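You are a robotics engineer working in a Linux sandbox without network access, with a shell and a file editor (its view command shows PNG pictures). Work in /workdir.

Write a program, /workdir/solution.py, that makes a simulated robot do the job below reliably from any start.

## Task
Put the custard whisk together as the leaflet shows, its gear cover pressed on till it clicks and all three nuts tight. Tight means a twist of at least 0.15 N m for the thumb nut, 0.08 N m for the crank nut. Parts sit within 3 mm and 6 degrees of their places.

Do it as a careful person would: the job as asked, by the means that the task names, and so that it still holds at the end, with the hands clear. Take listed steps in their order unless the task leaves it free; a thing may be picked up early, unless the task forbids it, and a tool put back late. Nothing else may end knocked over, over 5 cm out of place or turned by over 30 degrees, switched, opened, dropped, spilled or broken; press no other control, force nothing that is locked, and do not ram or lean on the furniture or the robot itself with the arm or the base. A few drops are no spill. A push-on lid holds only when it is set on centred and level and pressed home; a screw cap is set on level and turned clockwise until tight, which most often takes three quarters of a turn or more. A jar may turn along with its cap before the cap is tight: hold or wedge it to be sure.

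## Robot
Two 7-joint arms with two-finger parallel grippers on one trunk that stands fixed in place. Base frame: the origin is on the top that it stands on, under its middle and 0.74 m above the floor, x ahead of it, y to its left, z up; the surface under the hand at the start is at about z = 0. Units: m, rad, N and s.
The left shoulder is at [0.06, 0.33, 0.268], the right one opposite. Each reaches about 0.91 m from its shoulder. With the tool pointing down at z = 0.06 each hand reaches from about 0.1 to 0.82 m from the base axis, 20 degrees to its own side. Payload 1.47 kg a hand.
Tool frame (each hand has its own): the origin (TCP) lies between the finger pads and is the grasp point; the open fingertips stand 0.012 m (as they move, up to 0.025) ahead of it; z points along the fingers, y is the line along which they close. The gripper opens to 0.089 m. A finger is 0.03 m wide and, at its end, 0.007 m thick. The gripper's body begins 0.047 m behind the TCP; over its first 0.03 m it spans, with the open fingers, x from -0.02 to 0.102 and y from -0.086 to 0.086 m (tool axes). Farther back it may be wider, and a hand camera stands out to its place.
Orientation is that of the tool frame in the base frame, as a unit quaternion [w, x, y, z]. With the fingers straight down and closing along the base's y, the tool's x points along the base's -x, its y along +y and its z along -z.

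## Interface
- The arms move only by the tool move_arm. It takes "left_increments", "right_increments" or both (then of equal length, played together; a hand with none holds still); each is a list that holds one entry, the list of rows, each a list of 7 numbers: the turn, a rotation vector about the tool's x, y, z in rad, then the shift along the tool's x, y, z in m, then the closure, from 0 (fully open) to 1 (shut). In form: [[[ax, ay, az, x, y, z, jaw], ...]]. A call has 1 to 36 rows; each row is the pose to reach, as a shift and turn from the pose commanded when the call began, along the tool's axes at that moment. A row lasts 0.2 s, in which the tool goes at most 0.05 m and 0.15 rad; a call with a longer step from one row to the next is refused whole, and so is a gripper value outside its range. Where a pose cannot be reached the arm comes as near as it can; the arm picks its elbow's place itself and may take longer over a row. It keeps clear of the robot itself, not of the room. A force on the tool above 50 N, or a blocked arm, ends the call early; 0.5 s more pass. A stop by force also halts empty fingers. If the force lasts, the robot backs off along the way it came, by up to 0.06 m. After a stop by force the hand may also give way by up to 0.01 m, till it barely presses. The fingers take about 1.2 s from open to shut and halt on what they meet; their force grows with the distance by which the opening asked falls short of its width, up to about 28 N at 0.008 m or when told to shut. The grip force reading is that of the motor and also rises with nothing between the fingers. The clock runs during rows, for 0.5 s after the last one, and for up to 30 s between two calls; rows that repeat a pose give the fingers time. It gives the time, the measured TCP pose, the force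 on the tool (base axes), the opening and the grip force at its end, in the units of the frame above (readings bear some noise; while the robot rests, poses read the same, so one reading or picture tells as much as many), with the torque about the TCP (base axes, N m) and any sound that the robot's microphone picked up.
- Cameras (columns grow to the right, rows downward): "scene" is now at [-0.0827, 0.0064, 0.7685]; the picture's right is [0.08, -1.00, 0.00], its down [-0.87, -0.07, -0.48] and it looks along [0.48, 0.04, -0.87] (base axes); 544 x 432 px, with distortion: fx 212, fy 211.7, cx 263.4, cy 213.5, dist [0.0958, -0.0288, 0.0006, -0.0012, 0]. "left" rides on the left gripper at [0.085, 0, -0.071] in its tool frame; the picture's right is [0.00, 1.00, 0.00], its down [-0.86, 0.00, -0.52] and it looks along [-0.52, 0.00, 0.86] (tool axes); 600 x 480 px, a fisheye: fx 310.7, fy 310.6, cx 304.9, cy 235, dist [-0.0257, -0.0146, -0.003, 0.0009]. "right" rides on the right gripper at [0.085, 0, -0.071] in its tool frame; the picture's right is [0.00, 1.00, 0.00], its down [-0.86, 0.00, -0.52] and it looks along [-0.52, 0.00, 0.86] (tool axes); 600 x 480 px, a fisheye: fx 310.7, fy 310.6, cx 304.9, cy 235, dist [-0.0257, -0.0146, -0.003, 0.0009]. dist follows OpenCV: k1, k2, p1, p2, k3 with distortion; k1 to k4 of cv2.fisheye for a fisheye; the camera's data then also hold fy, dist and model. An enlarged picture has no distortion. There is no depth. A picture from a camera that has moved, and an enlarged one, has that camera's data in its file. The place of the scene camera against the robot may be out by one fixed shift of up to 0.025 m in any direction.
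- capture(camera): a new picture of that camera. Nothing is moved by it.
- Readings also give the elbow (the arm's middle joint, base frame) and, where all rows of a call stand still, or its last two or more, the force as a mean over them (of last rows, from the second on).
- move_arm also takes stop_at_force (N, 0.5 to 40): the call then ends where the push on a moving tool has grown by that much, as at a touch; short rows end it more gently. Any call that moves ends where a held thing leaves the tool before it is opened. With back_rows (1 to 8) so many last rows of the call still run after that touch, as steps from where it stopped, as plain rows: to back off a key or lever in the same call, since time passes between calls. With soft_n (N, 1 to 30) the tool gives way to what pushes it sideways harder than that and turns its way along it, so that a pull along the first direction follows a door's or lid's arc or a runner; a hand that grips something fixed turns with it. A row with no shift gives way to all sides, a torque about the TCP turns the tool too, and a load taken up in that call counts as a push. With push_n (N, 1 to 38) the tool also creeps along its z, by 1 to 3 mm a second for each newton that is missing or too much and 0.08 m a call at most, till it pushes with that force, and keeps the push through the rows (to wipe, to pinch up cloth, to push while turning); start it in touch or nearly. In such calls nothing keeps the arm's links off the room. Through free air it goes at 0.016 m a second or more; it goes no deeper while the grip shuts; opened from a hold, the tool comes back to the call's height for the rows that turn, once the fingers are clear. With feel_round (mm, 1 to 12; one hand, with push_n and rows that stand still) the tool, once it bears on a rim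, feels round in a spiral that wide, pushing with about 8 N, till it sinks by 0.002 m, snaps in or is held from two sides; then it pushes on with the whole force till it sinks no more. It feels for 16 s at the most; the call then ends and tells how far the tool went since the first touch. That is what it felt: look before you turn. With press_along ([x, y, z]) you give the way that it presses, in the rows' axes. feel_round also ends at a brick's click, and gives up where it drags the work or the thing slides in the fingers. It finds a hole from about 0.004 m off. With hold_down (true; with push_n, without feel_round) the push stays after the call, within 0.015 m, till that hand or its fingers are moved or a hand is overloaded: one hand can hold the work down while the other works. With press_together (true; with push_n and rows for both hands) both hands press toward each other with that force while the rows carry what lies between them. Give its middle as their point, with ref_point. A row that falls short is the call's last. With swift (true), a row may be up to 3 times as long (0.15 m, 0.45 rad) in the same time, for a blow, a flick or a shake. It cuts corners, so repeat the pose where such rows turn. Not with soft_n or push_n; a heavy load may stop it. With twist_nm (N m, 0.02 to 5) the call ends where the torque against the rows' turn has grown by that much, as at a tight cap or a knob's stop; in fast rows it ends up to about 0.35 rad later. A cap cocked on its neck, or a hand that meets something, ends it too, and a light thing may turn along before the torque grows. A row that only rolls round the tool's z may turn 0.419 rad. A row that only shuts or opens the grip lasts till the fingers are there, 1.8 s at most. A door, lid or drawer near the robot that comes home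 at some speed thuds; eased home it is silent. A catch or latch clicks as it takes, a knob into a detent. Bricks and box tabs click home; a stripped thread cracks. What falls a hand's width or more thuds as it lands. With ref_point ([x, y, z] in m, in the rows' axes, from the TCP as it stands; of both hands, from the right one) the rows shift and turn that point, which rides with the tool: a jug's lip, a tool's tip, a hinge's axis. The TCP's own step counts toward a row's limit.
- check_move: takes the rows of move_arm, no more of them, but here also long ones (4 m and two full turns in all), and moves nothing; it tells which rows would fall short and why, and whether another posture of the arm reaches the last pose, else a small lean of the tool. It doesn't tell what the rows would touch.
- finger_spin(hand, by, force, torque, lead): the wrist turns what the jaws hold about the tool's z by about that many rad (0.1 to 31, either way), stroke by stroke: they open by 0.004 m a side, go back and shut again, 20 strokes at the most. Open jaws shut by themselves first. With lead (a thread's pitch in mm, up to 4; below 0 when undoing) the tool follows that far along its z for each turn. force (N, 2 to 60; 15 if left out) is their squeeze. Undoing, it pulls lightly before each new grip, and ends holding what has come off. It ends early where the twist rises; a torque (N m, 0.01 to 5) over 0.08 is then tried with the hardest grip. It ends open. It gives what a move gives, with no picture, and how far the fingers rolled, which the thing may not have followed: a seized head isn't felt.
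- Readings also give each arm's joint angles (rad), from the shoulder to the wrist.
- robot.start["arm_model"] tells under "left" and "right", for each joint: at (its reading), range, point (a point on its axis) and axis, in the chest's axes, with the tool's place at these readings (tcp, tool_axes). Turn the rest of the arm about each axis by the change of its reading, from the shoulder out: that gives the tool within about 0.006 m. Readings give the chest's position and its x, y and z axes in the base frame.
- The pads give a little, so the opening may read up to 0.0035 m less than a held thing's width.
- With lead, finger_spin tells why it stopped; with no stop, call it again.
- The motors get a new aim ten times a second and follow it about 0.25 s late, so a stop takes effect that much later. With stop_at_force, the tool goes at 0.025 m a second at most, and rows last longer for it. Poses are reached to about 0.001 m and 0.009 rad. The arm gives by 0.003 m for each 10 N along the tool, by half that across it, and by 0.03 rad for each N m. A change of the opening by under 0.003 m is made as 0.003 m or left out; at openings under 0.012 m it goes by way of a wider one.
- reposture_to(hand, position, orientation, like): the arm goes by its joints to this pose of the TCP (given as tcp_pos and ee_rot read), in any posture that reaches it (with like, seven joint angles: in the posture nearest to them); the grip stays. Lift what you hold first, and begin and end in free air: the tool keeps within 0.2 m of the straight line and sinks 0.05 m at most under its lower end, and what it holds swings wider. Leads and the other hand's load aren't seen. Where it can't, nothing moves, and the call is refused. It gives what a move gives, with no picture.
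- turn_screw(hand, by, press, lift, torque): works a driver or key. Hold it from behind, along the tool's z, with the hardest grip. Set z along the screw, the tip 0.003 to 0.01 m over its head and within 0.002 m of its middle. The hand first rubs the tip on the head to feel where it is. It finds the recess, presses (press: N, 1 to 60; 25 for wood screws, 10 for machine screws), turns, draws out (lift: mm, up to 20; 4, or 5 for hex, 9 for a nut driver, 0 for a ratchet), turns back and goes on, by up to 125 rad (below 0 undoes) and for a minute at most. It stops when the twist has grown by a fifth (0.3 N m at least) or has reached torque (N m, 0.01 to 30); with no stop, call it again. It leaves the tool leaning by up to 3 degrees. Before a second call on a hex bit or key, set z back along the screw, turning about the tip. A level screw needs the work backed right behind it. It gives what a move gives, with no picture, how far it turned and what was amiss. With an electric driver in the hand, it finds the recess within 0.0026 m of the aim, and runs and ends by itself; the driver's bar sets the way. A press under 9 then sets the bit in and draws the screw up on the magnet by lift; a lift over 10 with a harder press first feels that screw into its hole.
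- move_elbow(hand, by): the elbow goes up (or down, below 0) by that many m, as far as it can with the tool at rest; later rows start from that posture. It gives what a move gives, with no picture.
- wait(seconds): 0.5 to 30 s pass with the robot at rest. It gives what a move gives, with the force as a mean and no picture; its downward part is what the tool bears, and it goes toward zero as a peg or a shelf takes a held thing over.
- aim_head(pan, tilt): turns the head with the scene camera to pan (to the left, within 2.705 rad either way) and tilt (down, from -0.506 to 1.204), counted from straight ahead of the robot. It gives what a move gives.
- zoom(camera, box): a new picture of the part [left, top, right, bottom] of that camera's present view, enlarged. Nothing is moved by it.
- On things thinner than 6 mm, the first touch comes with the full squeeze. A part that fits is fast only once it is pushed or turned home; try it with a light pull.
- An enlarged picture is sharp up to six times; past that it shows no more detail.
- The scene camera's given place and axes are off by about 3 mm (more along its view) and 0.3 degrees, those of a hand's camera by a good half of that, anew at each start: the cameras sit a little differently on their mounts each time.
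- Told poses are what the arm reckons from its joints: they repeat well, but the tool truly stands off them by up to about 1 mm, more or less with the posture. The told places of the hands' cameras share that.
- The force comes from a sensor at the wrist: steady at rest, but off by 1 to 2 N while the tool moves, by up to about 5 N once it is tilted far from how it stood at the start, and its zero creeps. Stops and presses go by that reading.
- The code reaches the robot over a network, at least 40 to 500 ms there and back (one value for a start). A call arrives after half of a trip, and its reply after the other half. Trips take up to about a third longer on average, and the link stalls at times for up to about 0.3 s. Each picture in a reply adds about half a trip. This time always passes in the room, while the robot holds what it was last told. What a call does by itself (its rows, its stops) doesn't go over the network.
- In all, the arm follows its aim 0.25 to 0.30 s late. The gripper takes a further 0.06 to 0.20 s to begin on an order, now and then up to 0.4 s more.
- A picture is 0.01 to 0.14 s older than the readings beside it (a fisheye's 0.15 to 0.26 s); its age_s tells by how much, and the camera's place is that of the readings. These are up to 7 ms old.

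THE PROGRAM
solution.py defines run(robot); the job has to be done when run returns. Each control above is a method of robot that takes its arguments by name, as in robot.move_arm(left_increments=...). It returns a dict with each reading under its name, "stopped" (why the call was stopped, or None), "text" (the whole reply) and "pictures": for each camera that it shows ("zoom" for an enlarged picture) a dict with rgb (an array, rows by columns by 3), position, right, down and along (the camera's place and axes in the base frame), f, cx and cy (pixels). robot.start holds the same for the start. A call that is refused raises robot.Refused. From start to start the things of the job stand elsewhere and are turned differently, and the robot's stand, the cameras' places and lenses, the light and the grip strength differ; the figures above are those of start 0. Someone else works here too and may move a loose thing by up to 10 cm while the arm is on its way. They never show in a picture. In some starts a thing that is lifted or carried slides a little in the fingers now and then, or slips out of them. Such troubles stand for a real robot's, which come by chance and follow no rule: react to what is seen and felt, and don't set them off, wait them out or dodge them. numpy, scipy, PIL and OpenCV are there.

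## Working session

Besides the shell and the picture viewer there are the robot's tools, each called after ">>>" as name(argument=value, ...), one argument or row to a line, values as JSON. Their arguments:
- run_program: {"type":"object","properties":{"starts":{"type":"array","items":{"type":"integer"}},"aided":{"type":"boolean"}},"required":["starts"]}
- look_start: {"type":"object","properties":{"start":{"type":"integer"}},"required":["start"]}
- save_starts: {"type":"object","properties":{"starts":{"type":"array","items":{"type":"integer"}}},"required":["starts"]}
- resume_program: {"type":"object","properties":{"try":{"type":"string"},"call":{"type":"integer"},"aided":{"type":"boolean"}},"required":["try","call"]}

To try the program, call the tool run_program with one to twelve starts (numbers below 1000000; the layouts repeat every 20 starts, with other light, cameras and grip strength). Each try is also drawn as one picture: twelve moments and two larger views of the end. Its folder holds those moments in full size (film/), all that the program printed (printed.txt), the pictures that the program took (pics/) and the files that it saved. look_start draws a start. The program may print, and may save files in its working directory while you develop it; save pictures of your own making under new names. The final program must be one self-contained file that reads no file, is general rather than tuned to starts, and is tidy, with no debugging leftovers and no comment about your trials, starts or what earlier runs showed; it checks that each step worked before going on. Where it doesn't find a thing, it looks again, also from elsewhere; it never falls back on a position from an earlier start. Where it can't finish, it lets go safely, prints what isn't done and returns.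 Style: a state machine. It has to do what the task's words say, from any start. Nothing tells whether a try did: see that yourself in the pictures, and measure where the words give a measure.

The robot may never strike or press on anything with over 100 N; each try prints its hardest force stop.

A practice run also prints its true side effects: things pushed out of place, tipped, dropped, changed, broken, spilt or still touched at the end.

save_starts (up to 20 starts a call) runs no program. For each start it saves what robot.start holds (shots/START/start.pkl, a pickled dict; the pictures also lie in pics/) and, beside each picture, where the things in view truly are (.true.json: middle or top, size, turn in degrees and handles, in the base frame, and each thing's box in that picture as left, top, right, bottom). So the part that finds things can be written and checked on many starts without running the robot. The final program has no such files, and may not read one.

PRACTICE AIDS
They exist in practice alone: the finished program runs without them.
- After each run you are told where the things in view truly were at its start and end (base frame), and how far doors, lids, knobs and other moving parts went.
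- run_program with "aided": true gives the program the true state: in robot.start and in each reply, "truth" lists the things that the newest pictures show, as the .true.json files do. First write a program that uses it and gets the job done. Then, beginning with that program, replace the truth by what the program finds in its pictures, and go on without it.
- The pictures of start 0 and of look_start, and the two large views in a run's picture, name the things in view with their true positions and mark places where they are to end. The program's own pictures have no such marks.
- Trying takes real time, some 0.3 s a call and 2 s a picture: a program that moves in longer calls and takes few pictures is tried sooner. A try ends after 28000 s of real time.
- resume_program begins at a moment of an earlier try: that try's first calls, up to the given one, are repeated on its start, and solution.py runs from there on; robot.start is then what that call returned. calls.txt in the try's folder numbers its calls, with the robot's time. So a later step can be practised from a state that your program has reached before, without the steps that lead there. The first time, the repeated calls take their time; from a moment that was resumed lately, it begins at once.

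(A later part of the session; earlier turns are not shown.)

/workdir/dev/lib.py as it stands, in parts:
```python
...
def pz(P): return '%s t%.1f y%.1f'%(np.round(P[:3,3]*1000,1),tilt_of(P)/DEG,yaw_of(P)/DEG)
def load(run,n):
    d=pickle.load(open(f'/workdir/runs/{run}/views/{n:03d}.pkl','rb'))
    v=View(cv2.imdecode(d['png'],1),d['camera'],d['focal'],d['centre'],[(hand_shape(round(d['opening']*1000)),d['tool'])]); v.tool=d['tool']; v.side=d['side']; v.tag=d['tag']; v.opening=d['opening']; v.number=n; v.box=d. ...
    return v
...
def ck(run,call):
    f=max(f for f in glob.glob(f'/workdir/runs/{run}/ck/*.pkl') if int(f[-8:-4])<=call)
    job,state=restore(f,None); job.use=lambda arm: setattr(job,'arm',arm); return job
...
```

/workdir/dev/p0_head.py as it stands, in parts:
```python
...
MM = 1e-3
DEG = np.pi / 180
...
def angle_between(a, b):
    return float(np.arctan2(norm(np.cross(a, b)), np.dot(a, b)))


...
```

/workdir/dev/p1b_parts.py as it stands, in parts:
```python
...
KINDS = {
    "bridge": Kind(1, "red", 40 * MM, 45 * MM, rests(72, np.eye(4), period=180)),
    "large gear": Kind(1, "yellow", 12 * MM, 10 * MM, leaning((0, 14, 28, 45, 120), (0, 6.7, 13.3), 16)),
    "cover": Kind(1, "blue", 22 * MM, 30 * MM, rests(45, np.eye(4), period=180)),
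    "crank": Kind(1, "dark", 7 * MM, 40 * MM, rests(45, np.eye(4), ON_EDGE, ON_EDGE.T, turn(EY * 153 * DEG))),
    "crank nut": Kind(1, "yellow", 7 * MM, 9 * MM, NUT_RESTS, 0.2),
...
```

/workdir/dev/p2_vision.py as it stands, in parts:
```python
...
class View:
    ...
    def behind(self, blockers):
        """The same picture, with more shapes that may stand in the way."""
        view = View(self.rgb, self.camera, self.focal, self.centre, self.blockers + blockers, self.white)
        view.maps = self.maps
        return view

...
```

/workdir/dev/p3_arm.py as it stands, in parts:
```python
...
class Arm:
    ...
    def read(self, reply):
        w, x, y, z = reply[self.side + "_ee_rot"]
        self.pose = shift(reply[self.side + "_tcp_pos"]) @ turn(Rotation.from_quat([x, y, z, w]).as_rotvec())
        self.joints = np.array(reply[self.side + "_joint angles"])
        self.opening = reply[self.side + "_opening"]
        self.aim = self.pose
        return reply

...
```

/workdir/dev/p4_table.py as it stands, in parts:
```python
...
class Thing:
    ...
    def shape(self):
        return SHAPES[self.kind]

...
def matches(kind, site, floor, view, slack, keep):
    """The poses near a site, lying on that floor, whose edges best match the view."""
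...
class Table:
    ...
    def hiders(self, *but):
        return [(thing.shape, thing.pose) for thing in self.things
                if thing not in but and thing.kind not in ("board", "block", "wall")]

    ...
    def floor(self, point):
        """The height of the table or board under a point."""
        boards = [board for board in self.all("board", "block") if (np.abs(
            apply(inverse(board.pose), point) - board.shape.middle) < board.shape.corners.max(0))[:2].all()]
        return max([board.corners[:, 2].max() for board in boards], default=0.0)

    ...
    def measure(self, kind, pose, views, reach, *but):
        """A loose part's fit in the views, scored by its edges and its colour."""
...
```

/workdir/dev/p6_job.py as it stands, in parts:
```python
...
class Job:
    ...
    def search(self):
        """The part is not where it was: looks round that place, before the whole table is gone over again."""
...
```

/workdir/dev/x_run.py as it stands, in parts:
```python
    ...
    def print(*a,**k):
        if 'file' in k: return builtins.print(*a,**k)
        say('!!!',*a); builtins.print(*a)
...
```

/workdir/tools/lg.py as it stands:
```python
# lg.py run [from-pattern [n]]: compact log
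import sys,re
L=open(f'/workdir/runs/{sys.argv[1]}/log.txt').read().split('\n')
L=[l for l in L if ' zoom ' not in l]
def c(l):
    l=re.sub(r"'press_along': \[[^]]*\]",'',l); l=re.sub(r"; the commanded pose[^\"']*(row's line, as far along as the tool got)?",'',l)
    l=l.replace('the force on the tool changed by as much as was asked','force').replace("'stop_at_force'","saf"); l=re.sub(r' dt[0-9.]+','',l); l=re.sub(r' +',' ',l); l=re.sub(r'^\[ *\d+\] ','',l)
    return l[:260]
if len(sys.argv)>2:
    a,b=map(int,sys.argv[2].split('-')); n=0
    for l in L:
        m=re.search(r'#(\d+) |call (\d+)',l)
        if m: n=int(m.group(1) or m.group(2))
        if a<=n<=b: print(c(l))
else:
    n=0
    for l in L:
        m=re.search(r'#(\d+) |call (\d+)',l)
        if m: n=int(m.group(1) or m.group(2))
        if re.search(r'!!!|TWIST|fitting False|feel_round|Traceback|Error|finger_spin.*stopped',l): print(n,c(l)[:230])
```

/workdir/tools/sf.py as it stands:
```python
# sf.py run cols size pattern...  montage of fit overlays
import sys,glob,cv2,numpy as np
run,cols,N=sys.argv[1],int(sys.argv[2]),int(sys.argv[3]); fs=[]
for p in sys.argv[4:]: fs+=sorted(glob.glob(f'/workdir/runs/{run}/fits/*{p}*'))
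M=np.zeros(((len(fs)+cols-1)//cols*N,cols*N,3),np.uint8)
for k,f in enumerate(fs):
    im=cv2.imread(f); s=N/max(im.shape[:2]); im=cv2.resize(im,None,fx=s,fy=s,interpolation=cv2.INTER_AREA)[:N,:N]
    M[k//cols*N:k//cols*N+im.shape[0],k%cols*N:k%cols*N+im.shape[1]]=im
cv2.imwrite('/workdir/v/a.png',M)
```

View /workdir/v/a.png

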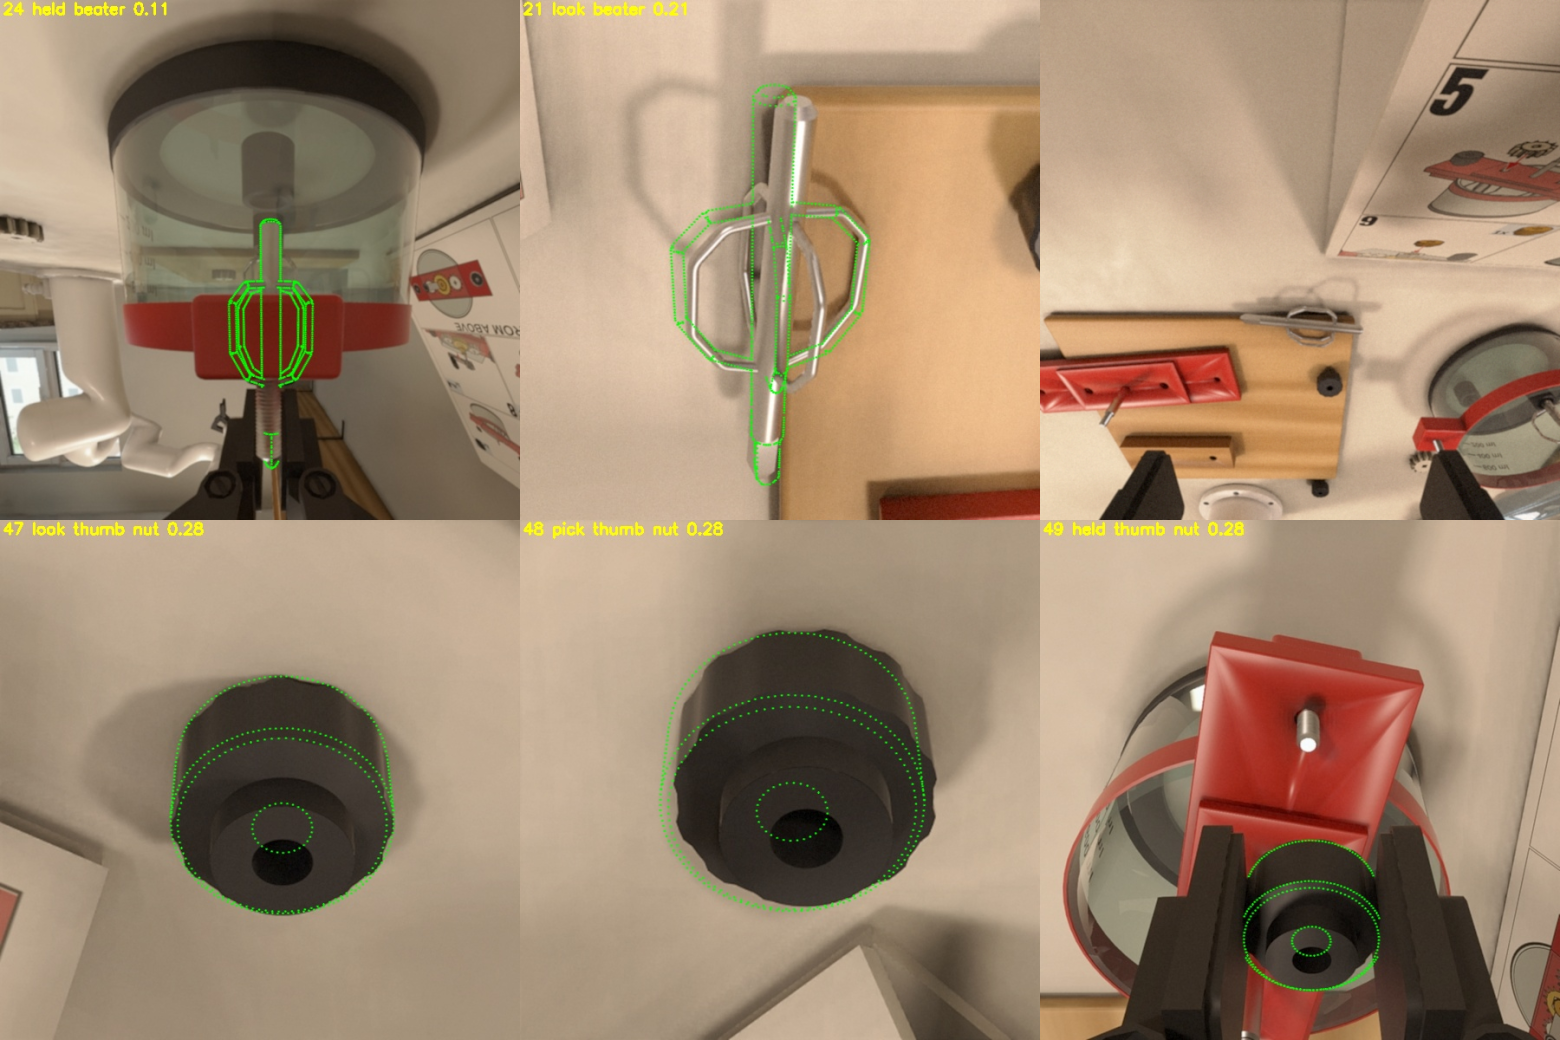

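```bash
cd /workdir; sed -n '154,171p' dev/p1b_parts.py; nproc; cat > tools/tlook.py <<'E'
# rank of the best fit among the templates, for all close looks
exec(open('/workdir/dev/lib.py').read())
import re,multiprocessing as mp
cv2.setNumThreads(1)
def cases(pat):
    for d in sorted(glob.glob(f'/workdir/runs/{pat}')):
        run=os.path.basename(d)
        if not os.path.exists(d+'/ck'): continue
        seen=set()
        for f in sorted(glob.glob(d+'/ck/*.pkl')):
            _,state,call,npic=pickle.load(open(f,'rb'))
            if state=='look' and os.path.exists(f'{d}/views/{npic:03d}.pkl') and npic not in seen:
                seen.add(npic); yield run,call,npic
def one(c):
    run,call,npic=c; job=ck(run,call); v=load(run,npic)
    if v.tag!='look': return ''
    v.white=[a for a in job.arms if a.side==v.side][0].white; t=job.thing; tb=job.table; t0=time.time()
    poses=matches(t.kind,t.middle,min(tb.floor(t.middle),10*MM),v.behind(tb.hiders(t)),KINDS[t.kind].slack,24)
    reach=2.5*MM+t.shape.radius/20
    fits=[tb.measure(t.kind,p,[v],reach,t) for p in poses]; fits=[tb.measure(t.kind,f.pose,[v],1.2*MM,t) for f in fits]
    s=np.array([f.support for f in fits]); b=int(s.argmax()); first=int(np.argmax(s>s.max()-0.08*abs(s.max())-1e-9))
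    other=max([f.score for f in fits if angle_between(f.pose[:3,2],fits[b].pose[:3,2])>20*DEG],default=0)
    return '%s %3d %-10s rank %2d score %.2f top3 %.2f other %.2f %s %.0fs'%(run[:3]+run[9:],npic,t.kind,first,fits[b].score,max(f.score for f in fits[:3]),other,pz(fits[b].pose),time.time()-t0)
if __name__=='__main__':
    with mp.Pool(4) as p:
        for r in sorted(p.map(one,list(cases(sys.argv[1]))),key=lambda r:r[10:22]):
            if r: print(r)
E
timeout 560 python3 tools/tlook.py '01[03]_*'
```

```text
ON_EDGE = turn(EX * np.pi / 2)
KINDS = {
    "bridge": Kind(1, "red", 40 * MM, 45 * MM, rests(72, np.eye(4), period=180)),
    "large gear": Kind(1, "yellow", 12 * MM, 10 * MM, leaning((0, 14, 28, 45, 120), (0, 6.7, 13.3), 16)),
    "cover": Kind(1, "blue", 22 * MM, 30 * MM, rests(45, np.eye(4), period=180)),
    "crank": Kind(1, "dark", 7 * MM, 40 * MM, rests(45, np.eye(4), ON_EDGE, ON_EDGE.T, turn(EY * 153 * DEG))),
    "crank nut": Kind(1, "yellow", 7 * MM, 9 * MM, NUT_RESTS, 0.2),
    "thumb nut": Kind(2, "dark", 7 * MM, 9 * MM, NUT_RESTS, 0.2),
    "beater": Kind(2, "busy", 12 * MM, 25 * MM, leaning((0,), (0, 22, 45, 67)) + leaning((70, 92, 114), (0, 45), 6)),
    "small gear": Kind(2, "busy", 9 * MM, 12 * MM, leaning((0, 15, 30, 45, 90), (0, 7.5, 15, 22.5), 16)),
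}
KEYS = {
    "beater": Shape([SQUARE_TIP], spacing=0.2),
    "small gear": Shape([], [(circle(4.3, 12, 4), EZ)], [lathe([(12, 0), (12, 12)])], spacing=0.2),
    "large gear": Shape([HEX_HEAD], hidden=[lathe([(4, 35), (4, 44)])], spacing=0.3),
}


2
01010  16 beater     rank  0 score 0.51 top3 0.51 other 0.23 [222.1 192.6   1.9] t0.1 y45.3 10s
01010  21 beater     rank  0 score 0.42 top3 0.42 other 0.31 [342.8 314.1  28. ] t91.1 y5.0 11s
01010  26 beater     rank  0 score 0.54 top3 0.54 other 0.21 [ 158.7 -139.     0.6] t0.3 y-0.2 8s
01014  16 beater     rank  0 score 0.46 top3 0.46 other 0.19 [469.2 230.2   1.1] t0.2 y34.8 9s
01014  21 beater     rank  0 score 0.44 top3 0.44 other 0.24 [430.3 394.3  28. ] t91.5 y-105.3 11s
01018  16 beater     rank  0 score 0.46 top3 0.46 other 0.23 [313.9 368.5  11.1] t0.1 y6.3 9s
01018  21 beater     rank  0 score 0.35 top3 0.35 other 0.32 [274.5 495.5  21.7] t89.2 y-101.1 9s
01320  16 beater     rank  0 score 0.47 top3 0.47 other 0.32 [267.4 338.5  10.8] t0.5 y0.1 12s
01320  21 beater     rank  1 score 0.50 top3 0.50 other 0.33 [310.8 381.7  28.9] t92.0 y75.7 12s
01321  16 beater     rank  0 score 0.44 top3 0.44 other 0.23 [187.7 238.3   0.9] t0.2 y74.4 12s
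01321  21 beater     rank 10 score 0.21 top3 0.20 other 0.20 [256.5 512.   54.7] t103.6 y-98.2 12s
01321  23 beater     rank  2 score 0.47 top3 0.47 other 0.17 [230.2 381.6  10.8] t0.2 y35.7 13s
01324  16 beater     rank  0 score 0.49 top3 0.49 other 0.16 [220.9 170.5   1. ] t0.2 y17.4 11s
01324  21 beater     rank  0 score 0.34 top3 0.34 other 0.28 [391.9 398.2  27.4] t91.3 y-152.6 11s
01324  24 beater     rank  0 score 0.48 top3 0.48 other 0.35 [519.8 474.5  17.3] t91.3 y90.0 12s
01324  26 beater     rank  5 score 0.12 top3 0.10 other 0.10 [504.5 457.2   9.8] t65.8 y121.3 10s
01324  28 beater     rank  0 score 0.42 top3 0.42 other 0.36 [492.5 406.3  19.9] t93.0 y70.9 9s
01328  16 beater     rank  0 score 0.42 top3 0.42 other 0.29 [468.  299.2  26.3] t89.7 y-168.4 10s
01328  18 beater     rank  0 score 0.37 top3 0.37 other 0.27 [469.2 298.5  30. ] t91.9 y-173.3 12s
01328  24 beater     rank  0 score 0.41 top3 0.41 other 0.32 [441.1 355.1  28.5] t92.1 y-166.2 12s
01329  16 beater     rank  0 score 0.45 top3 0.45 other 0.29 [312.4 370.4  10.7] t0.3 y0.0 10s
01329  21 beater     rank  0 score 0.47 top3 0.47 other 0.29 [463.4 297.1  28. ] t91.9 y-100.8 11s
01333  16 beater     rank  0 score 0.48 top3 0.48 other 0.20 [218.1 339.   10.6] t0.5 y0.1 12s
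01333  21 beater     rank  4 score 0.33 top3 0.21 other 0.18 [384.4 182.6  25. ] t92.1 y103.3 11s
01333  23 beater     rank 14 score 0.12 top3 0.10 other 0.12 [352.  483.3  -1.6] t66.9 y-65.3 10s
01333  25 beater     rank 10 score 0.14 top3 0.10 other 0.11 [362.6 376.9  39.3] t98.9 y149.6 11s
01333  27 beater     rank  2 score 0.20 top3 0.21 other 0.21 [269.  438.4  62. ] t116.5 y-118.8 10s
01333  29 beater     rank 10 score 0.22 top3 0.20 other 0.22 [242.3 430.5  42.4] t103.3 y-49.0 10s
01333  31 beater     rank  2 score 0.30 top3 0.30 other 0.28 [383.  184.2  18.6] t87.9 y123.2 10s
01333  33 beater     rank  7 score 0.13 top3 0.13 other 0.13 [318.4 100.4   3.7] t76.1 y-32.7 11s
01333  47 beater     rank  7 score 0.22 top3 0.20 other 0.20 [242.5 436.1  42.9] t100.7 y-47.1 11s
01333  61 beater     rank  2 score 0.17 top3 0.17 other 0.16 [ 602.3 -604.     2.1] t67.7 y-124.0 9s
01337  16 beater     rank  0 score 0.49 top3 0.49 other 0.18 [483.9 304.9   1.2] t0.1 y4.9 7s
01337  21 beater     rank  0 score 0.45 top3 0.45 other 0.34 [341.2 308.3  27.7] t92.1 y-141.4 6s
01339  16 beater     rank  0 score 0.44 top3 0.44 other 0.30 [322.8 208.8  28. ] t91.4 y81.6 4s
01339  19 beater     rank  1 score 0.41 top3 0.41 other 0.31 [200.3  13.6  17.5] t91.1 y90.2 4s
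01339  26 beater     rank  1 score 0.47 top3 0.47 other 0.24 [261.9 343.4  43.5] t113.4 y155.2 8s
01339  29 beater     rank  0 score 0.28 top3 0.28 other 0.24 [226.7 110.6  17.6] t91.4 y-118.9 11s
01010  31 bridge     rank  0 score 0.68 top3 0.68 other 0.00 [478.6 392.6  10.1] t0.5 y12.8 5s
01014  26 bridge     rank  0 score 0.64 top3 0.64 other 0.00 [476.2 481.4   9.9] t1.3 y29.9 8s
01018  26 bridge     rank  0 score 0.74 top3 0.74 other 0.00 [439.4 448.3  10.3] t0.5 y73.1 6s
01320  27 bridge     rank  0 score 0.70 top3 0.70 other 0.05 [469.  322.    7.6] t4.4 y176.3 8s
01321  28 bridge     rank  0 score 0.67 top3 0.67 other 0.00 [393.5 476.6   9. ] t5.2 y171.3 9s
01321  30 bridge     rank  0 score 0.45 top3 0.45 other 0.00 [429.8 507.7   5.2] t3.7 y172.7 8s
01321  40 bridge     rank  0 score 0.22 top3 0.22 other 0.00 [479.6 533.5  -5.5] t7.4 y29.1 7s
01321  42 bridge     rank  0 score 0.43 top3 0.43 other 0.00 [522.2 561.3  -0.8] t7.7 y29.8 7s
01324  33 bridge     rank  0 score 0.74 top3 0.74 other 0.01 [224.1 495.7   8.5] t9.9 y73.9 6s
01324  36 bridge     rank  0 score 0.62 top3 0.62 other 0.00 [523.8 610.2  -0. ] t1.5 y30.3 6s
01339  34 bridge     rank  0 score 0.53 top3 0.53 other 0.00 [419.1 393.8  10.8] t0.1 y2.7 7s
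01010  70 cover      rank  0 score 0.54 top3 0.54 other 0.00 [ 317.6 -424.5   -1. ] t0.8 y1.6 3s
01018  73 cover      rank 12 score 0.20 top3 0.19 other 0.19 [ 314.7 -385.1    8.5] t13.9 y122.1 7s
01018  77 cover      rank  4 score 0.18 top3 0.03 other 0.03 [330.2 157.7   0.1] t3.6 y106.5 8s
01018  79 cover      rank  0 score 0.15 top3 0.15 other 0.05 [ 180.5 -631.1   -3. ] t14.6 y-1.5 7s
01018  80 cover      rank  0 score 0.10 top3 0.10 other 0.00 [ 147.1 -645.3    3.4] t3.7 y179.1 5s
01320  62 cover      rank  0 score 0.63 top3 0.63 other 0.00 [ 399.3 -224.3    9.9] t0.1 y11.7 6s
01339  71 cover      rank  0 score 0.68 top3 0.68 other 0.00 [ 423.3 -211.5    9.9] t0.2 y91.1 5s
01320  67 crank      rank  0 score 0.59 top3 0.59 other 0.27 [ 157.5 -144.2   12.4] t11.5 y-131.2 12s
01339  76 crank      rank  0 score 0.49 top3 0.49 other 0.13 [ 445.5 -355.3   10.9] t0.7 y32.7 10s
01320  72 crank nut  rank  2 score 0.51 top3 0.50 other 0.28 [ 478.9 -314.    16.7] t178.5 y129.9 8s
01320  75 crank nut  rank 13 score 0.46 top3 0.22 other 0.26 [ 480.5 -319.3   12.1] t90.7 y86.5 9s
01320  78 crank nut  rank 17 score 0.37 top3 0.36 other 0.29 [ 481.1 -311.7   -0.5] t0.6 y-118.0 8s
0103  16 beater     rank  0 score 0.47 top3 0.47 other 0.21 [482.3 228.2   0.9] t0.3 y10.4 11s
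0103  21 beater     rank  0 score 0.47 top3 0.47 other 0.29 [369.8 347.1  26.5] t90.6 y-1.6 10s
0103  22 beater     rank  0 score 0.44 top3 0.44 other 0.29 [370.9 346.2  28. ] t91.6 y-1.0 13s
0103  25 beater     rank  0 score 0.43 top3 0.43 other 0.30 [159.4 110.5  18.7] t93.1 y-90.3 12s
0103  37 thumb nut  rank  1 score 0.25 top3 0.25 other 0.16 [346.4 289.2  12.4] t0.8 y-179.3 9s
0103  42 thumb nut  rank  2 score 0.42 top3 0.42 other 0.26 [359.7 482.7  12.8] t1.2 y-128.8 9s
01010  65 large gear rank  3 score 0.58 top3 0.53 other 0.11 [ 439.7 -160.6   11.2] t0.1 y143.8 14s
01018  68 large gear rank  3 score 0.59 top3 0.53 other 0.11 [ 217.5 -225.2    1.1] t0.2 y-68.5 14s
01320  57 large gear rank  1 score 0.54 top3 0.53 other 0.17 [ 285.5 -397.6    6.5] t12.9 y-79.4 17s
01339  66 large gear rank  1 score 0.51 top3 0.51 other 0.11 [ 355.8 -371.1   11.3] t0.3 y-141.4 8s
0103  47 small gear rank  0 score 0.63 top3 0.63 other 0.15 [ 354.2 -146.8   12.2] t0.2 y173.6 11s
0103  53 small gear rank  4 score 0.61 top3 0.58 other 0.14 [ 384.9 -406.4    1.9] t0.2 y77.8 9s
0103  31 bridge     rank  0 score 0.72 top3 0.72 other 0.00 [290.4 558.2   0.5] t0.6 y2.4 7s
01010  46 small gear rank  4 score 0.63 top3 0.56 other 0.14 [ 337.1 -252.9   11.4] t0.1 y-43.3 10s
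01010  52 small gear rank  0 score 0.54 top3 0.54 other 0.12 [ 588.2 -338.4    1.6] t0.2 y8.6 12s
01010  59 small gear rank  0 score 0.59 top3 0.59 other 0.11 [219.2 157.1   2. ] t0.1 y-0.1 9s
01018  44 small gear rank  0 score 0.61 top3 0.61 other 0.17 [ 352.1 -223.7   11.5] t0.1 y17.4 11s
01018  49 small gear rank  0 score 0.53 top3 0.53 other 0.13 [156.7 -41.    1.9] t0.1 y-171.2 8s
01018  51 small gear rank  2 score 0.06 top3 0.06 other 0.04 [169.9 -60.3  14.8] t53.4 y129.2 7s
01018  53 small gear rank  0 score 0.53 top3 0.52 other 0.14 [ 78.9 -60.8   1.6] t0.2 y-81.3 9s
01018  56 small gear rank  3 score 0.50 top3 0.45 other 0.12 [159.9 -80.1   1.4] t0.2 y-119.9 10s
01018  62 small gear rank  0 score 0.00 top3 0.00 other 0.00 [259.8 111.2  16.6] t90.0 y65.5 9s
01320  46 small gear rank  0 score 0.61 top3 0.60 other 0.14 [ 271.  -206.2   11.8] t0.1 y-160.5 10s
01320  51 small gear rank  1 score 0.66 top3 0.64 other 0.15 [ 246.5 -100.5    7.8] t23.3 y8.1 9s
01321  60 small gear rank  0 score 0.62 top3 0.62 other 0.13 [ 217.9 -123.4   11.7] t0.3 y6.1 10s
01321  65 small gear rank  3 score 0.38 top3 0.36 other 0.13 [ 80.3 -68.4   1.4] t0.1 y-165.3 10s
01339  54 small gear rank  1 score 0.59 top3 0.59 other 0.16 [ 318.3 -291.4   11.4] t0.3 y36.6 4s
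01339  60 small gear rank  0 score 0.58 top3 0.57 other 0.13 [ 271.  -160.8   11.5] t0.3 y-166.9 4s
01010  36 thumb nut  rank  0 score 0.42 top3 0.41 other 0.26 [261.7 122.5   1.5] t1.1 y48.3 9s
01010  41 thumb nut  rank  0 score 0.39 top3 0.38 other 0.22 [213.8 258.    1.8] t1.3 y-10.5 9s
01014  31 thumb nut  rank  3 score 0.42 top3 0.40 other 0.25 [467.7 351.1  12.3] t1.1 y-61.3 9s
01014  37 thumb nut  rank  1 score 0.35 top3 0.35 other 0.32 [285.4 406.   12. ] t0.9 y10.2 9s
01014  38 thumb nut  rank  4 score 0.35 top3 0.35 other 0.21 [284.7 408.2  11.6] t1.0 y-176.0 7s
01014  39 thumb nut  rank  4 score 0.36 top3 0.33 other 0.33 [263.5 400.2  29. ] t150.4 y-4.0 8s
01014  40 thumb nut  rank  0 score 0.45 top3 0.45 other 0.28 [283.6 409.1  11.1] t0.7 y-19.7 7s
01018  31 thumb nut  rank  0 score 0.43 top3 0.41 other 0.24 [265.8 341.4  11.9] t0.7 y76.1 8s
01018  34 thumb nut  rank  0 score 0.38 top3 0.38 other 0.25 [441.3 360.   12.6] t1.1 y-6.7 9s
01018  39 thumb nut  rank 13 score 0.43 top3 0.41 other 0.27 [301.9 235.   12.1] t0.8 y58.2 7s
01320  33 thumb nut  rank  0 score 0.42 top3 0.42 other 0.23 [391.2 423.4  12.5] t1.0 y-6.0 8s
01320  38 thumb nut  rank  0 score 0.40 top3 0.40 other 0.23 [200.7 487.6   2.4] t1.7 y0.2 8s
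01320  41 thumb nut  rank  0 score 0.39 top3 0.39 other 0.24 [361.5 530.    2.7] t1.2 y0.9 8s
01321  47 thumb nut  rank  2 score 0.40 top3 0.40 other 0.26 [154.  474.5  10.8] t0.6 y62.4 8s
01321  50 thumb nut  rank  2 score 0.39 top3 0.38 other 0.22 [341.8 475.7  12.3] t0.8 y-8.3 9s
01321  55 thumb nut  rank  6 score 0.41 top3 0.40 other 0.24 [204.  565.6   1.8] t0.9 y43.9 7s
01324  42 thumb nut  rank  2 score 0.44 top3 0.43 other 0.26 [451.3 312.3  12.1] t0.7 y-57.5 8s
01324  47 thumb nut  rank  4 score 0.50 top3 0.28 other 0.28 [505.4 348.6  20.6] t179.7 y113.5 8s
01324  52 thumb nut  rank  0 score 0.54 top3 0.54 other 0.32 [399.4 322.1  31.2] t179.4 y-113.1 9s
01324  55 thumb nut  rank  7 score 0.47 top3 0.22 other 0.33 [401.4 336.6  24.7] t90.6 y-98.2 9s
01324  57 thumb nut  rank  1 score 0.50 top3 0.50 other 0.29 [401.  338.4  24. ] t90.4 y-84.2 6s
01324  59 thumb nut  rank  0 score 0.51 top3 0.50 other 0.26 [400.1 338.4  23.6] t90.0 y-88.9 9s
01339  40 thumb nut  rank  0 score 0.43 top3 0.43 other 0.27 [281.1 182.8  12.4] t1.2 y-1.1 6s
01339  45 thumb nut  rank  0 score 0.51 top3 0.51 other 0.30 [265.1 423.7  12.6] t90.0 y110.5 4s
01339  48 thumb nut  rank  0 score 0.38 top3 0.38 other 0.24 [240.6 506.8   2.5] t0.9 y-62.1 4s
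```

```bash
cd /workdir; python3 tools/lg.py 013_start21 64-130 | grep -v "^#.* [0-9]* \[[^]]*\] F [^']*$" | cut -c1-200; python3 tools/sf.py 013_start21 4 400 031_ 032_ 033_ 040_ 042_ 045_
```

```text
== choose beater call 64
== look bridge call 64
look bridge [0.67] [393.5 476.6 9. ] t5.2 y171.3
== plan bridge call 66
plan left fitting True cost 0.63 open 76 pitch -0 [395.6 476.4 32. ] t174.8 y174.9
== pick bridge call 66
pick bridge [0.04] [396. 478.5 7.7] t8.8 y171.1
moved 3.8 mm 4.6 deg
!!! bridge: the bridge does not lie as it did
== look bridge call 68
look bridge [0.45] [429.8 507.7 5.2] t3.7 y172.7
== plan bridge call 70
plan left fitting True cost 0.38 open 76 pitch -0 [431.2 507.6 27.2] t176.3 y178.4
== pick bridge call 70
pick bridge [0.41 0.43] [429.1 507.2 5.3] t2.5 y172.1
moved 1.2 mm 1.4 deg
#74 L 9 {saf: 6} [430.5 507. 27.4] F [0.1 0. 0.1] M [0.01 0.01 0. ] op76.1 q7 -0.54 
== carry bridge call 76
held bridge [0.37] [238.1 89.9 133.1] t0.9 y-168.2
grip change 1 [ 0.1 -0.21 -1.03] [ 0.12 0.53 -0.04]
whisk [0.66] [238.8 90. 0.2] t0.1 y11.6
== align bridge call 78
held bridge [0.39] [239.5 90.3 118.5] t0.9 y-168.2
grip change 1 [-0.01 -0.23 -0.72] [-0.18 1.04 0.04]
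whisk [0.69] [239.1 90.2 0.4] t0.1 y11.8
off by 0.41 mm 0.81 deg [-0.08 -0.08 0.39]
== insert bridge call 80
#83 L 22 {saf: 7} [240.2 89.3 132.5] F [ 0.1 -0.1 -0.8] M [0.01 0.06 0. ] op58.1 q7 0.63 ["stopped in row 6 (left hand): force's line, as far along as the tool got"]
height 29.3 lateral [ 0.68 -0.82]
#85 L 3 {'push_n': 10, 'feel_round': 2.5, } [238.9 88.8 131.8] F [ 0.5 -0.1 5.8] M [ 0.05 -0.12 -0.01] op58.1 q7 0.65 ['the left tool went since the first touch: [-0.0011, -0.0011, -0.0004]']
height 28.6 lateral [-0.62 -1.32]
#86 L 4 {saf: 15} [238.6 90.6 138.4] F [ 0.5 0. -1.6] M [-0.02 0.15 0. ] op58.1 q7 0.65 
== align bridge call 86
held bridge [0.37] [238.9 89.6 118.5] t0.1 y-168.3
grip change 1 [ 0.04 -0.22 -0.77] [-0.28 0.98 0.03]
whisk [0.7] [239.5 90.1 0.4] t0.1 y11.8
off by 0.84 mm 0.15 deg [0.51 0.58 0.33]
== insert bridge call 88
#90 L 23 {saf: 7} [240.3 89.2 132.3] F [ 0.3 -0.1 0.1] M [0.01 0.05 0. ] op58.1 q7 0.65 ["stopped in row 6 (left hand): force's line, as far along as the tool got"]
height 29.2 lateral [ 0.49 -0.78]
#92 L 3 {'push_n': 10, 'feel_round': 2.5, } [238.8 88.9 131.7] F [ 0.1 -0.2 5.7] M [ 0.07 -0.17 0. ] op58.1 q7 0.67 ['the left tool went since the first touch: [-0.0012, -0.0006, -0.0002]']
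height 28.6 lateral [-1.01 -1.08]
#93 L 4 {saf: 15} [238.6 90.3 138.6] F [ 0.1 -0.2 -1.6] M [0.01 0.09 0. ] op58.1 q7 0.67 
== align bridge call 93
held bridge [0.38] [239.1 91. 117.8] t0.6 y-167.9
grip change 1 [-0.04 -0.23 -0.59] [-0.65 1.45 0.1 ]
whisk [0.66] [239.2 90. 0.2] t0.0 y11.9
off by 1.48 mm 0.65 deg [ 0.28 -1.15 0.89]
== insert bridge call 95
#97 L 22 {saf: 7} [239.6 89.5 132.5] F [ 0.4 -0.3 -1.3] M [0.02 0.11 0.01] op58.1 q7 0.67 ["stopped in row 5 (left hand): force's line, as far along as the tool got"]
height 29.4 lateral [-0.28 -0.15]
#99 L 3 {'push_n': 10, 'feel_round': 2.5, } [239.8 88.3 132.1] F [ 0. -0.5 6.9] M [ 0.1 -0.25 0. ] op58.1 q7 0.68 ['the left tool went since the first touch: [-0.0005, 0.0002, -0.0003]']
height 29.0 lateral [-0.08 -1.35]
#100 L 4 {saf: 15} [238.3 89.7 138.9] F [ 0. 0. -1.5] M [-0.03 0.07 0. ] op58.1 q7 0.69 
!!! bridge: it does not go into its seat
== recover bridge call 100
#101 wait {'seconds': 1} []
#102 L 7 {saf: 20} [238.5 90.3 178.4] F [ 0.1 0.1 -1.6] M [-0.03 0.09 0. ] op58.1 q7 0.69 
== put_down bridge call 102
held bridge [0.37] [481.5 536. 42.3] t1.8 y-119.4
grip change 1 [ 0.42 0.41 -0.01] [-0.68 1.65 -0.49]
#106 L 11 {saf: 5} [480.1 536.1 23. ] F [ 0. 0.1 -1.5] M [-0.06 0.06 0. ] op58.1 q7 0.19 
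== choose bridge call 108
== look bridge call 108
look bridge [0.21] [518.4 555.9 -2.2] t8.8 y29.7
== search bridge call 110
!!! bridge: the bridge is not where it was
bridge [0.65] [522.2 559.5 -1.8] t0.7 y29.6
== choose bridge call 112
== look bridge call 112
look bridge [0.69] [521.9 560.2 -0.2] t0.7 y29.7
== plan bridge call 114
plan left fitting True cost 1.73 open 76 pitch -0 [516. 556.6 23.8] t179.3 y62.7
== pick bridge call 114
pick bridge [0.64 0.69] [522.1 560.3 -0.2] t0.3 y29.7
moved 0.3 mm 0.7 deg
#118 L 9 {saf: 6} [515.7 556.7 24. ] F [ 0.2 -0.3 0.7] M [0.04 0.02 0. ] op75.6 q7 0.21 
== carry bridge call 120
held bridge [0.56] [238. 90.2 133.4] t0.2 y-167.9
grip change 1 [ 0.4 -0.25 0.46] [-0.05 -0.3 0.06]
whisk [0.76] [237.9 89.3 0.3] t0.0 y11.9
== align bridge call 123
held bridge [0.59] [237. 89.9 119.1] t0.2 y-168.4
grip change 1 [ 0.38 -0.12 0.43] [-0.17 -0.29 0.03]
whisk [0.79] [238.1 89.5 1. ] t0.0 y11.9
off by 1.05 mm 0.34 deg [ 0.93 -0.3 0.4 ]
== insert bridge call 125
#127 L 23 {saf: 7} [246.3 91.1 106.2] F [-0.1 -0.5 0.4] M [ 0.03 -0.15 -0.03] op58.1 q7 -2.30 ["stopped in row 22 (left hand): force's line, as far along as the tool got"]
height -0.7 lateral [ 0.97 -0.2 ]
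== square_up bridge call 127
== release bridge call 127
== check bridge call 129
whisk [0.63] [238.2 89.6 1.1] t0.1 y11.9
seated bridge [0.59] [238.2 89.7 81.8] t0.3 y-167.9
sits [ 0. -0.2 -0.8] t0.2 y0.2
== choose bridge call 130
== look thumb nut call 130
```

View /workdir/v/a.png

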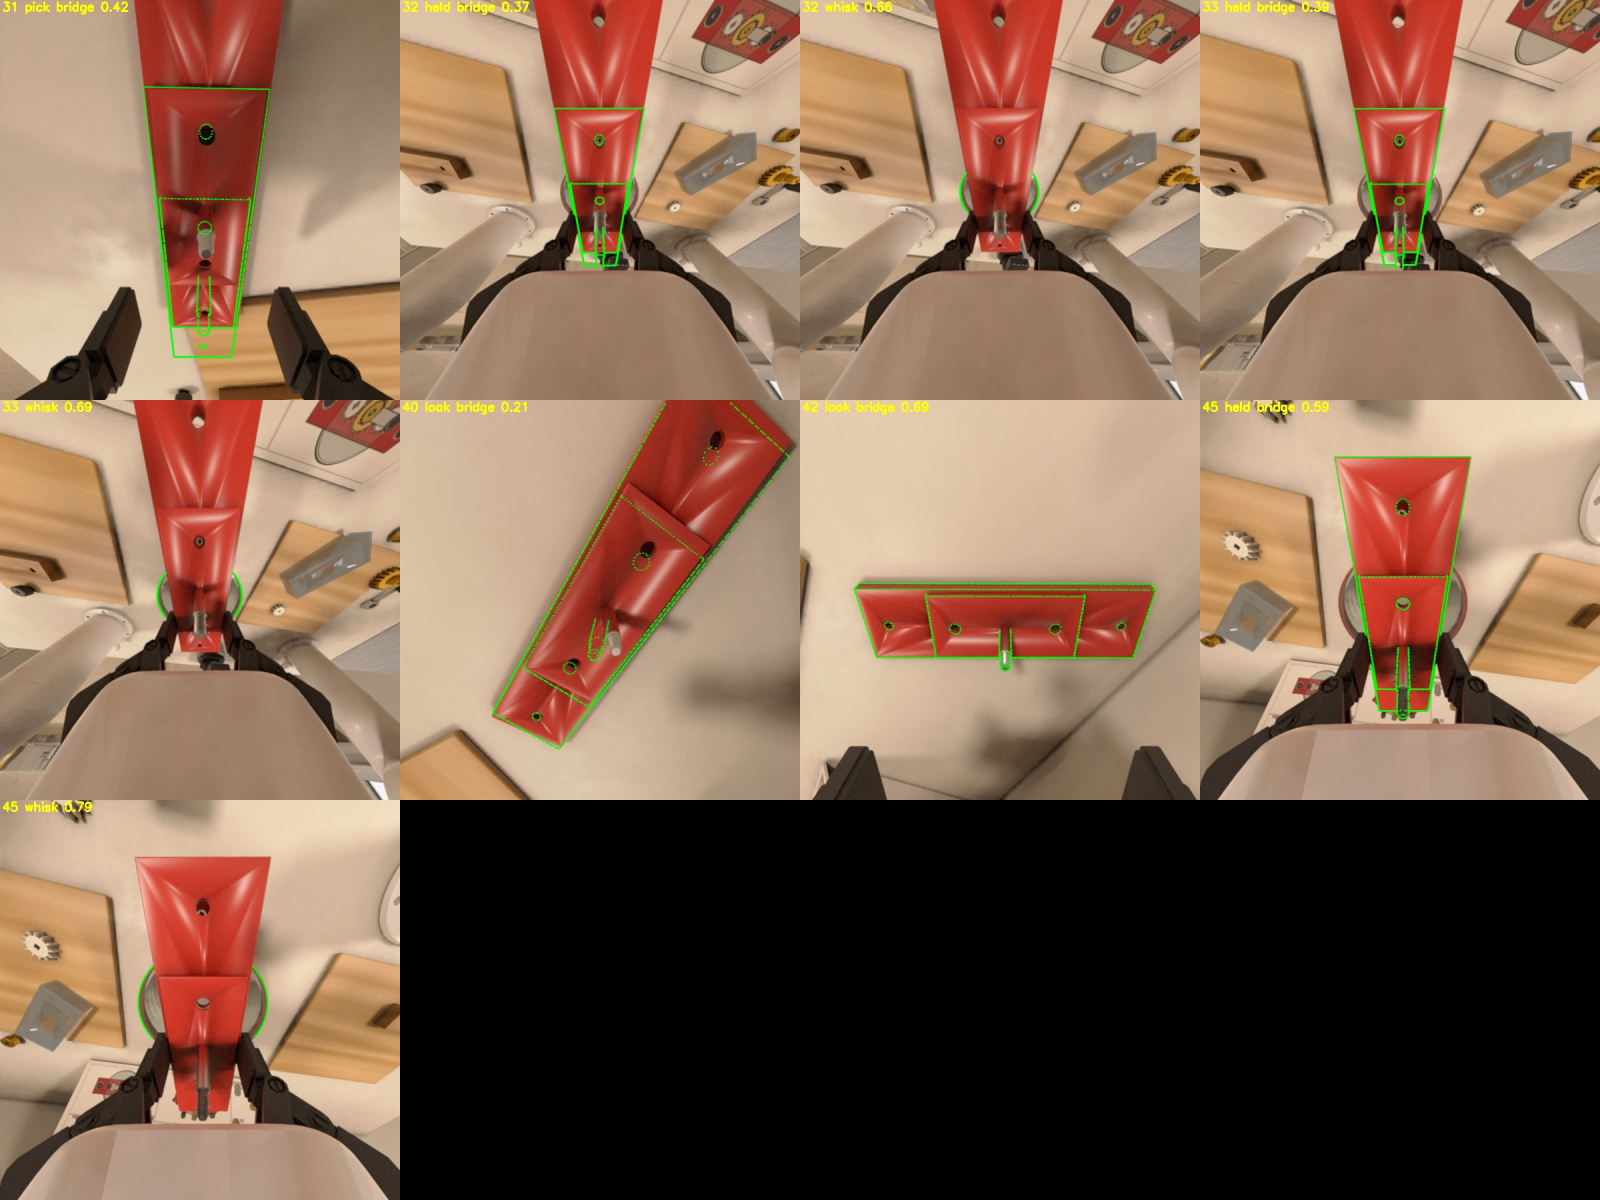

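```bash
cd /workdir; python3 - <<'E'
import re,glob,collections
S=collections.defaultdict(list)
for f in sorted(glob.glob('runs/01[0-3]*/log.txt')):
    L=open(f).read().split('\n'); st=''
    for i,l in enumerate(L):
        m=re.search(r'== (\w+) (.*) call',l)
        if m: st,kind=m.groups()
        m=re.search(r'(seated|held|pick) ([a-z ]+) \[ ?([0-9.]+)',l)
        if m and '==' not in l: S[(m.group(1),m.group(2),st if m.group(1)=='held' else '')].append(float(m.group(3)))
        m=re.search(r'sits \[([^]]*)\] t([0-9.]+)',l)
        if m: S[('sitz',kind,'')].append(float(m.group(1).split()[2])); S[('sitxy',kind,'')].append(round(sum(float(x)**2 for x in m.group(1).split()[:2])**.5,1))
        m=re.search(r'height (-?[0-9.]+) lateral',l)
        if m: S[('height',kind,'')].append(float(m.group(1)))
        m=re.search(r'height (-?[0-9.]+) the twist',l)
        if m: S[('tight at',kind,'')].append(float(m.group(1)))
for k in sorted(S): print(*k,sorted(S[k]) if len(S[k])<14 else sorted(S[k])[:7]+['..']+sorted(S[k])[-6:])
E
grep -h "left the\|leaves\|slid" runs/01[0-3]*/log.txt | cut -c1-250 | head; grep -h "heard\|snap" runs/01[0-3]*/log.txt | cut -c1-220 | head
```

```text
height beater  [-1.4, -1.4, -1.1, -1.1, -1.0, -0.9, -0.9, '..', 0.8, 1.4, 1.4, 2.1, 2.6, 3.0]
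height bridge  [-0.8, -0.8, -0.7, -0.6, 0.0, 0.1, 0.1, '..', 28.6, 28.6, 29.0, 29.2, 29.3, 29.4]
height cover  [1.1, 1.1, 1.6, 2.8, 4.6, 4.6]
height crank  [0.3, 0.9, 1.6]
height crank nut  [6.9, 7.1]
height large gear  [0.3, 0.3, 0.3, 0.8, 0.8, 0.8, 1.1, 1.7]
height small gear  [0.6, 0.6, 0.6, 0.6, 0.6, 0.6, 0.8, '..', 1.6, 1.9, 2.0, 2.0, 2.5, 2.7]
height thumb nut  [6.5, 6.8, 6.9, 6.9, 6.9, 6.9, 6.9, '..', 7.3, 7.3, 7.4, 7.4, 11.6, 12.7]
held beater align [0.11, 0.16, 0.17, 0.19, 0.23, 0.28, 0.29, '..', 0.49, 0.5, 0.5, 0.54, 0.56, 0.66]
held beater carry [0.19, 0.24, 0.33, 0.4, 0.42, 0.42, 0.43, '..', 0.53, 0.53, 0.55, 0.57, 0.6, 0.61]
held beater put_down [0.28, 0.3, 0.31, 0.33, 0.48, 0.55]
held bridge align [0.37, 0.38, 0.39, 0.52, 0.53, 0.56, 0.57, 0.58, 0.59, 0.59, 0.59]
held bridge carry [0.37, 0.52, 0.54, 0.56, 0.57, 0.58, 0.59, 0.59, 0.6]
held bridge put_down [0.37, 0.6]
held cover align [0.62, 0.63, 0.67, 0.67]
held cover carry [0.6, 0.61, 0.63, 0.66]
held crank align [0.58, 0.58, 0.59]
held crank carry [0.58, 0.58, 0.61]
held crank put_down [0.48]
held crank nut align [0.39, 0.42]
held crank nut carry [0.43, 0.49]
held crank nut put_down [0.43, 0.6]
held large gear align [0.5, 0.54, 0.55, 0.57]
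held large gear carry [0.48, 0.48, 0.55, 0.57]
held small gear align [0.5, 0.5, 0.51, 0.51, 0.53, 0.53, 0.53, '..', 0.6, 0.6, 0.62, 0.63, 0.63, 0.65]
held small gear carry [0.48, 0.5, 0.51, 0.52, 0.53, 0.55, 0.55, 0.55, 0.56, 0.56, 0.58, 0.58, 0.6]
held small gear put_down [0.52, 0.53, 0.59]
held thumb nut align [0.29, 0.38, 0.39, 0.39, 0.39, 0.4, 0.4, '..', 0.43, 0.44, 0.45, 0.45, 0.46, 0.46]
held thumb nut carry [0.28, 0.4, 0.45, 0.47, 0.49, 0.49, 0.5, '..', 0.52, 0.52, 0.53, 0.53, 0.54, 0.54]
held thumb nut put_down [0.3, 0.44, 0.46, 0.49, 0.49, 0.52]
pick beater  [0.04, 0.27, 0.28, 0.32, 0.33, 0.38, 0.39, '..', 0.53, 0.53, 0.53, 0.55, 0.57, 0.57]
pick bridge  [0.04, 0.41, 0.55, 0.6, 0.62, 0.63, 0.64, 0.65, 0.66, 0.69, 0.7]
pick cover  [0.55, 0.6, 0.62, 0.65]
pick crank  [0.55, 0.56, 0.65, 0.67]
pick crank nut  [0.0, 0.34, 0.35, 0.39, 0.54]
pick large gear  [0.53, 0.53, 0.53, 0.58]
pick small gear  [0.42, 0.47, 0.51, 0.53, 0.55, 0.56, 0.57, '..', 0.6, 0.6, 0.61, 0.61, 0.62, 0.62]
pick thumb nut  [0.31, 0.31, 0.32, 0.32, 0.34, 0.35, 0.36, '..', 0.4, 0.41, 0.43, 0.47, 0.51, 0.52]
seated beater  [0.19, 0.22, 0.25, 0.25, 0.26, 0.28, 0.31, '..', 0.46, 0.46, 0.48, 0.48, 0.49, 0.49]
seated bridge  [0.53, 0.55, 0.59, 0.59, 0.6, 0.6, 0.61, 0.63]
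seated cover  [0.64, 0.69, 0.7]
seated crank  [0.64, 0.65, 0.67]
seated crank nut  [0.36, 0.38]
seated large gear  [0.46, 0.56, 0.56, 0.58]
seated small gear  [0.55, 0.57, 0.58, 0.6, 0.6, 0.62, 0.63, 0.63, 0.64, 0.65, 0.66]
seated thumb nut  [0.28, 0.28, 0.31, 0.33, 0.33, 0.33, 0.34, '..', 0.36, 0.36, 0.36, 0.37, 0.37, 0.37]
sitxy beater  [0.0, 0.1, 0.2, 0.2, 0.2, 0.2, 0.2, '..', 1.1, 1.2, 1.2, 1.3, 1.6, 2.0]
sitxy bridge  [0.0, 0.1, 0.1, 0.1, 0.2, 0.4, 0.5, 0.6]
sitxy cover  [0.5, 0.5, 0.8]
sitxy crank  [0.2, 0.4, 0.7]
sitxy crank nut  [0.8, 1.0]
sitxy large gear  [0.6, 0.8, 0.9, 1.3]
sitxy small gear  [0.0, 0.5, 0.5, 0.6, 0.8, 0.8, 0.9, 1.1, 1.1, 1.3, 2.2]
sitxy thumb nut  [0.4, 0.4, 0.5, 0.6, 0.9, 1.0, 1.2, '..', 1.3, 1.4, 1.4, 1.5, 1.6, 1.7]
sitz beater  [-1.2, -1.1, -0.8, -0.7, -0.6, -0.5, -0.5, '..', 0.1, 0.1, 0.2, 0.4, 0.8, 2.1]
sitz bridge  [-0.8, -0.7, -0.6, -0.5, -0.5, -0.3, -0.1, -0.1]
sitz cover  [-0.4, -0.1, 0.5]
sitz crank  [0.9, 1.3, 2.2]
sitz crank nut  [1.3, 8.1]
sitz large gear  [0.9, 1.2, 1.7, 2.8]
sitz small gear  [1.5, 1.7, 1.7, 1.8, 1.8, 2.0, 2.3, 2.4, 2.7, 2.7, 3.3]
sitz thumb nut  [1.0, 1.6, 1.8, 3.0, 4.5, 4.8, 6.1, '..', 6.9, 7.6, 7.7, 7.8, 8.0, 8.2]
tight at crank nut  [1.8]
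tight at thumb nut  [-1.2, 0.2, 0.9, 2.0]
[1036] #248 R 8 {'push_n': 28} dt19.1 [378.8  70.2 118.5] F [ -7.3 -12.7  26.2] M [-0.14  0.23  0.04] op58.0 q7 -0.64 ['heard: snap']
[1036]    height -1.4 {'heard', 'left_mean force', "right joints allow a turn about the tool's z of", 'right_mean force'}
[1061] #270 R 8 {'push_n': 28} dt11.7 [334.3  48.  119.5] F [-10.7 -13.2  29.1] M [-0.39  0.39  0.06] op58.1 q7 -1.00 ['heard: snap']
[1061]    height 0.8 {'heard', "right joints allow a turn about the tool's z of", 'left_mean force', 'right_mean force'}
[ 687] #247 R 33 {'stop_at_force': 28} dt25.0 [377.7  68.7 122.8] F [ 0.  -2.   1.1] M [ 0.1  -0.05  0.  ] op58.0 q7 -0.63 ['heard: snap', "stopped in row 22 (right hand): the force on the tool changed by as much as was 
[ 687]    height 2.9 snap
[1376] #232 R 33 {'stop_at_force': 28} dt24.5 [261.7  60.8 120. ] F [-0.5 -0.5  1.2] M [0.02 0.04 0.03] op58.1 q7 1.72 ['heard: snap', "stopped in row 17 (right hand): the force on the tool changed by as much as was aske
[1376]    height 1.5 snap
[1680] #282 R 33 {'stop_at_force': 28} dt26.5 [397.6   9.5 120.3] F [-1.2 -3.4  0.9] M [ 0.08 -0.08  0.01] op58.0 q7 -0.07 ['heard: snap', "stopped in row 16 (right hand): the force on the tool changed by as much as was 
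[1680]    height -0.0 snap
```

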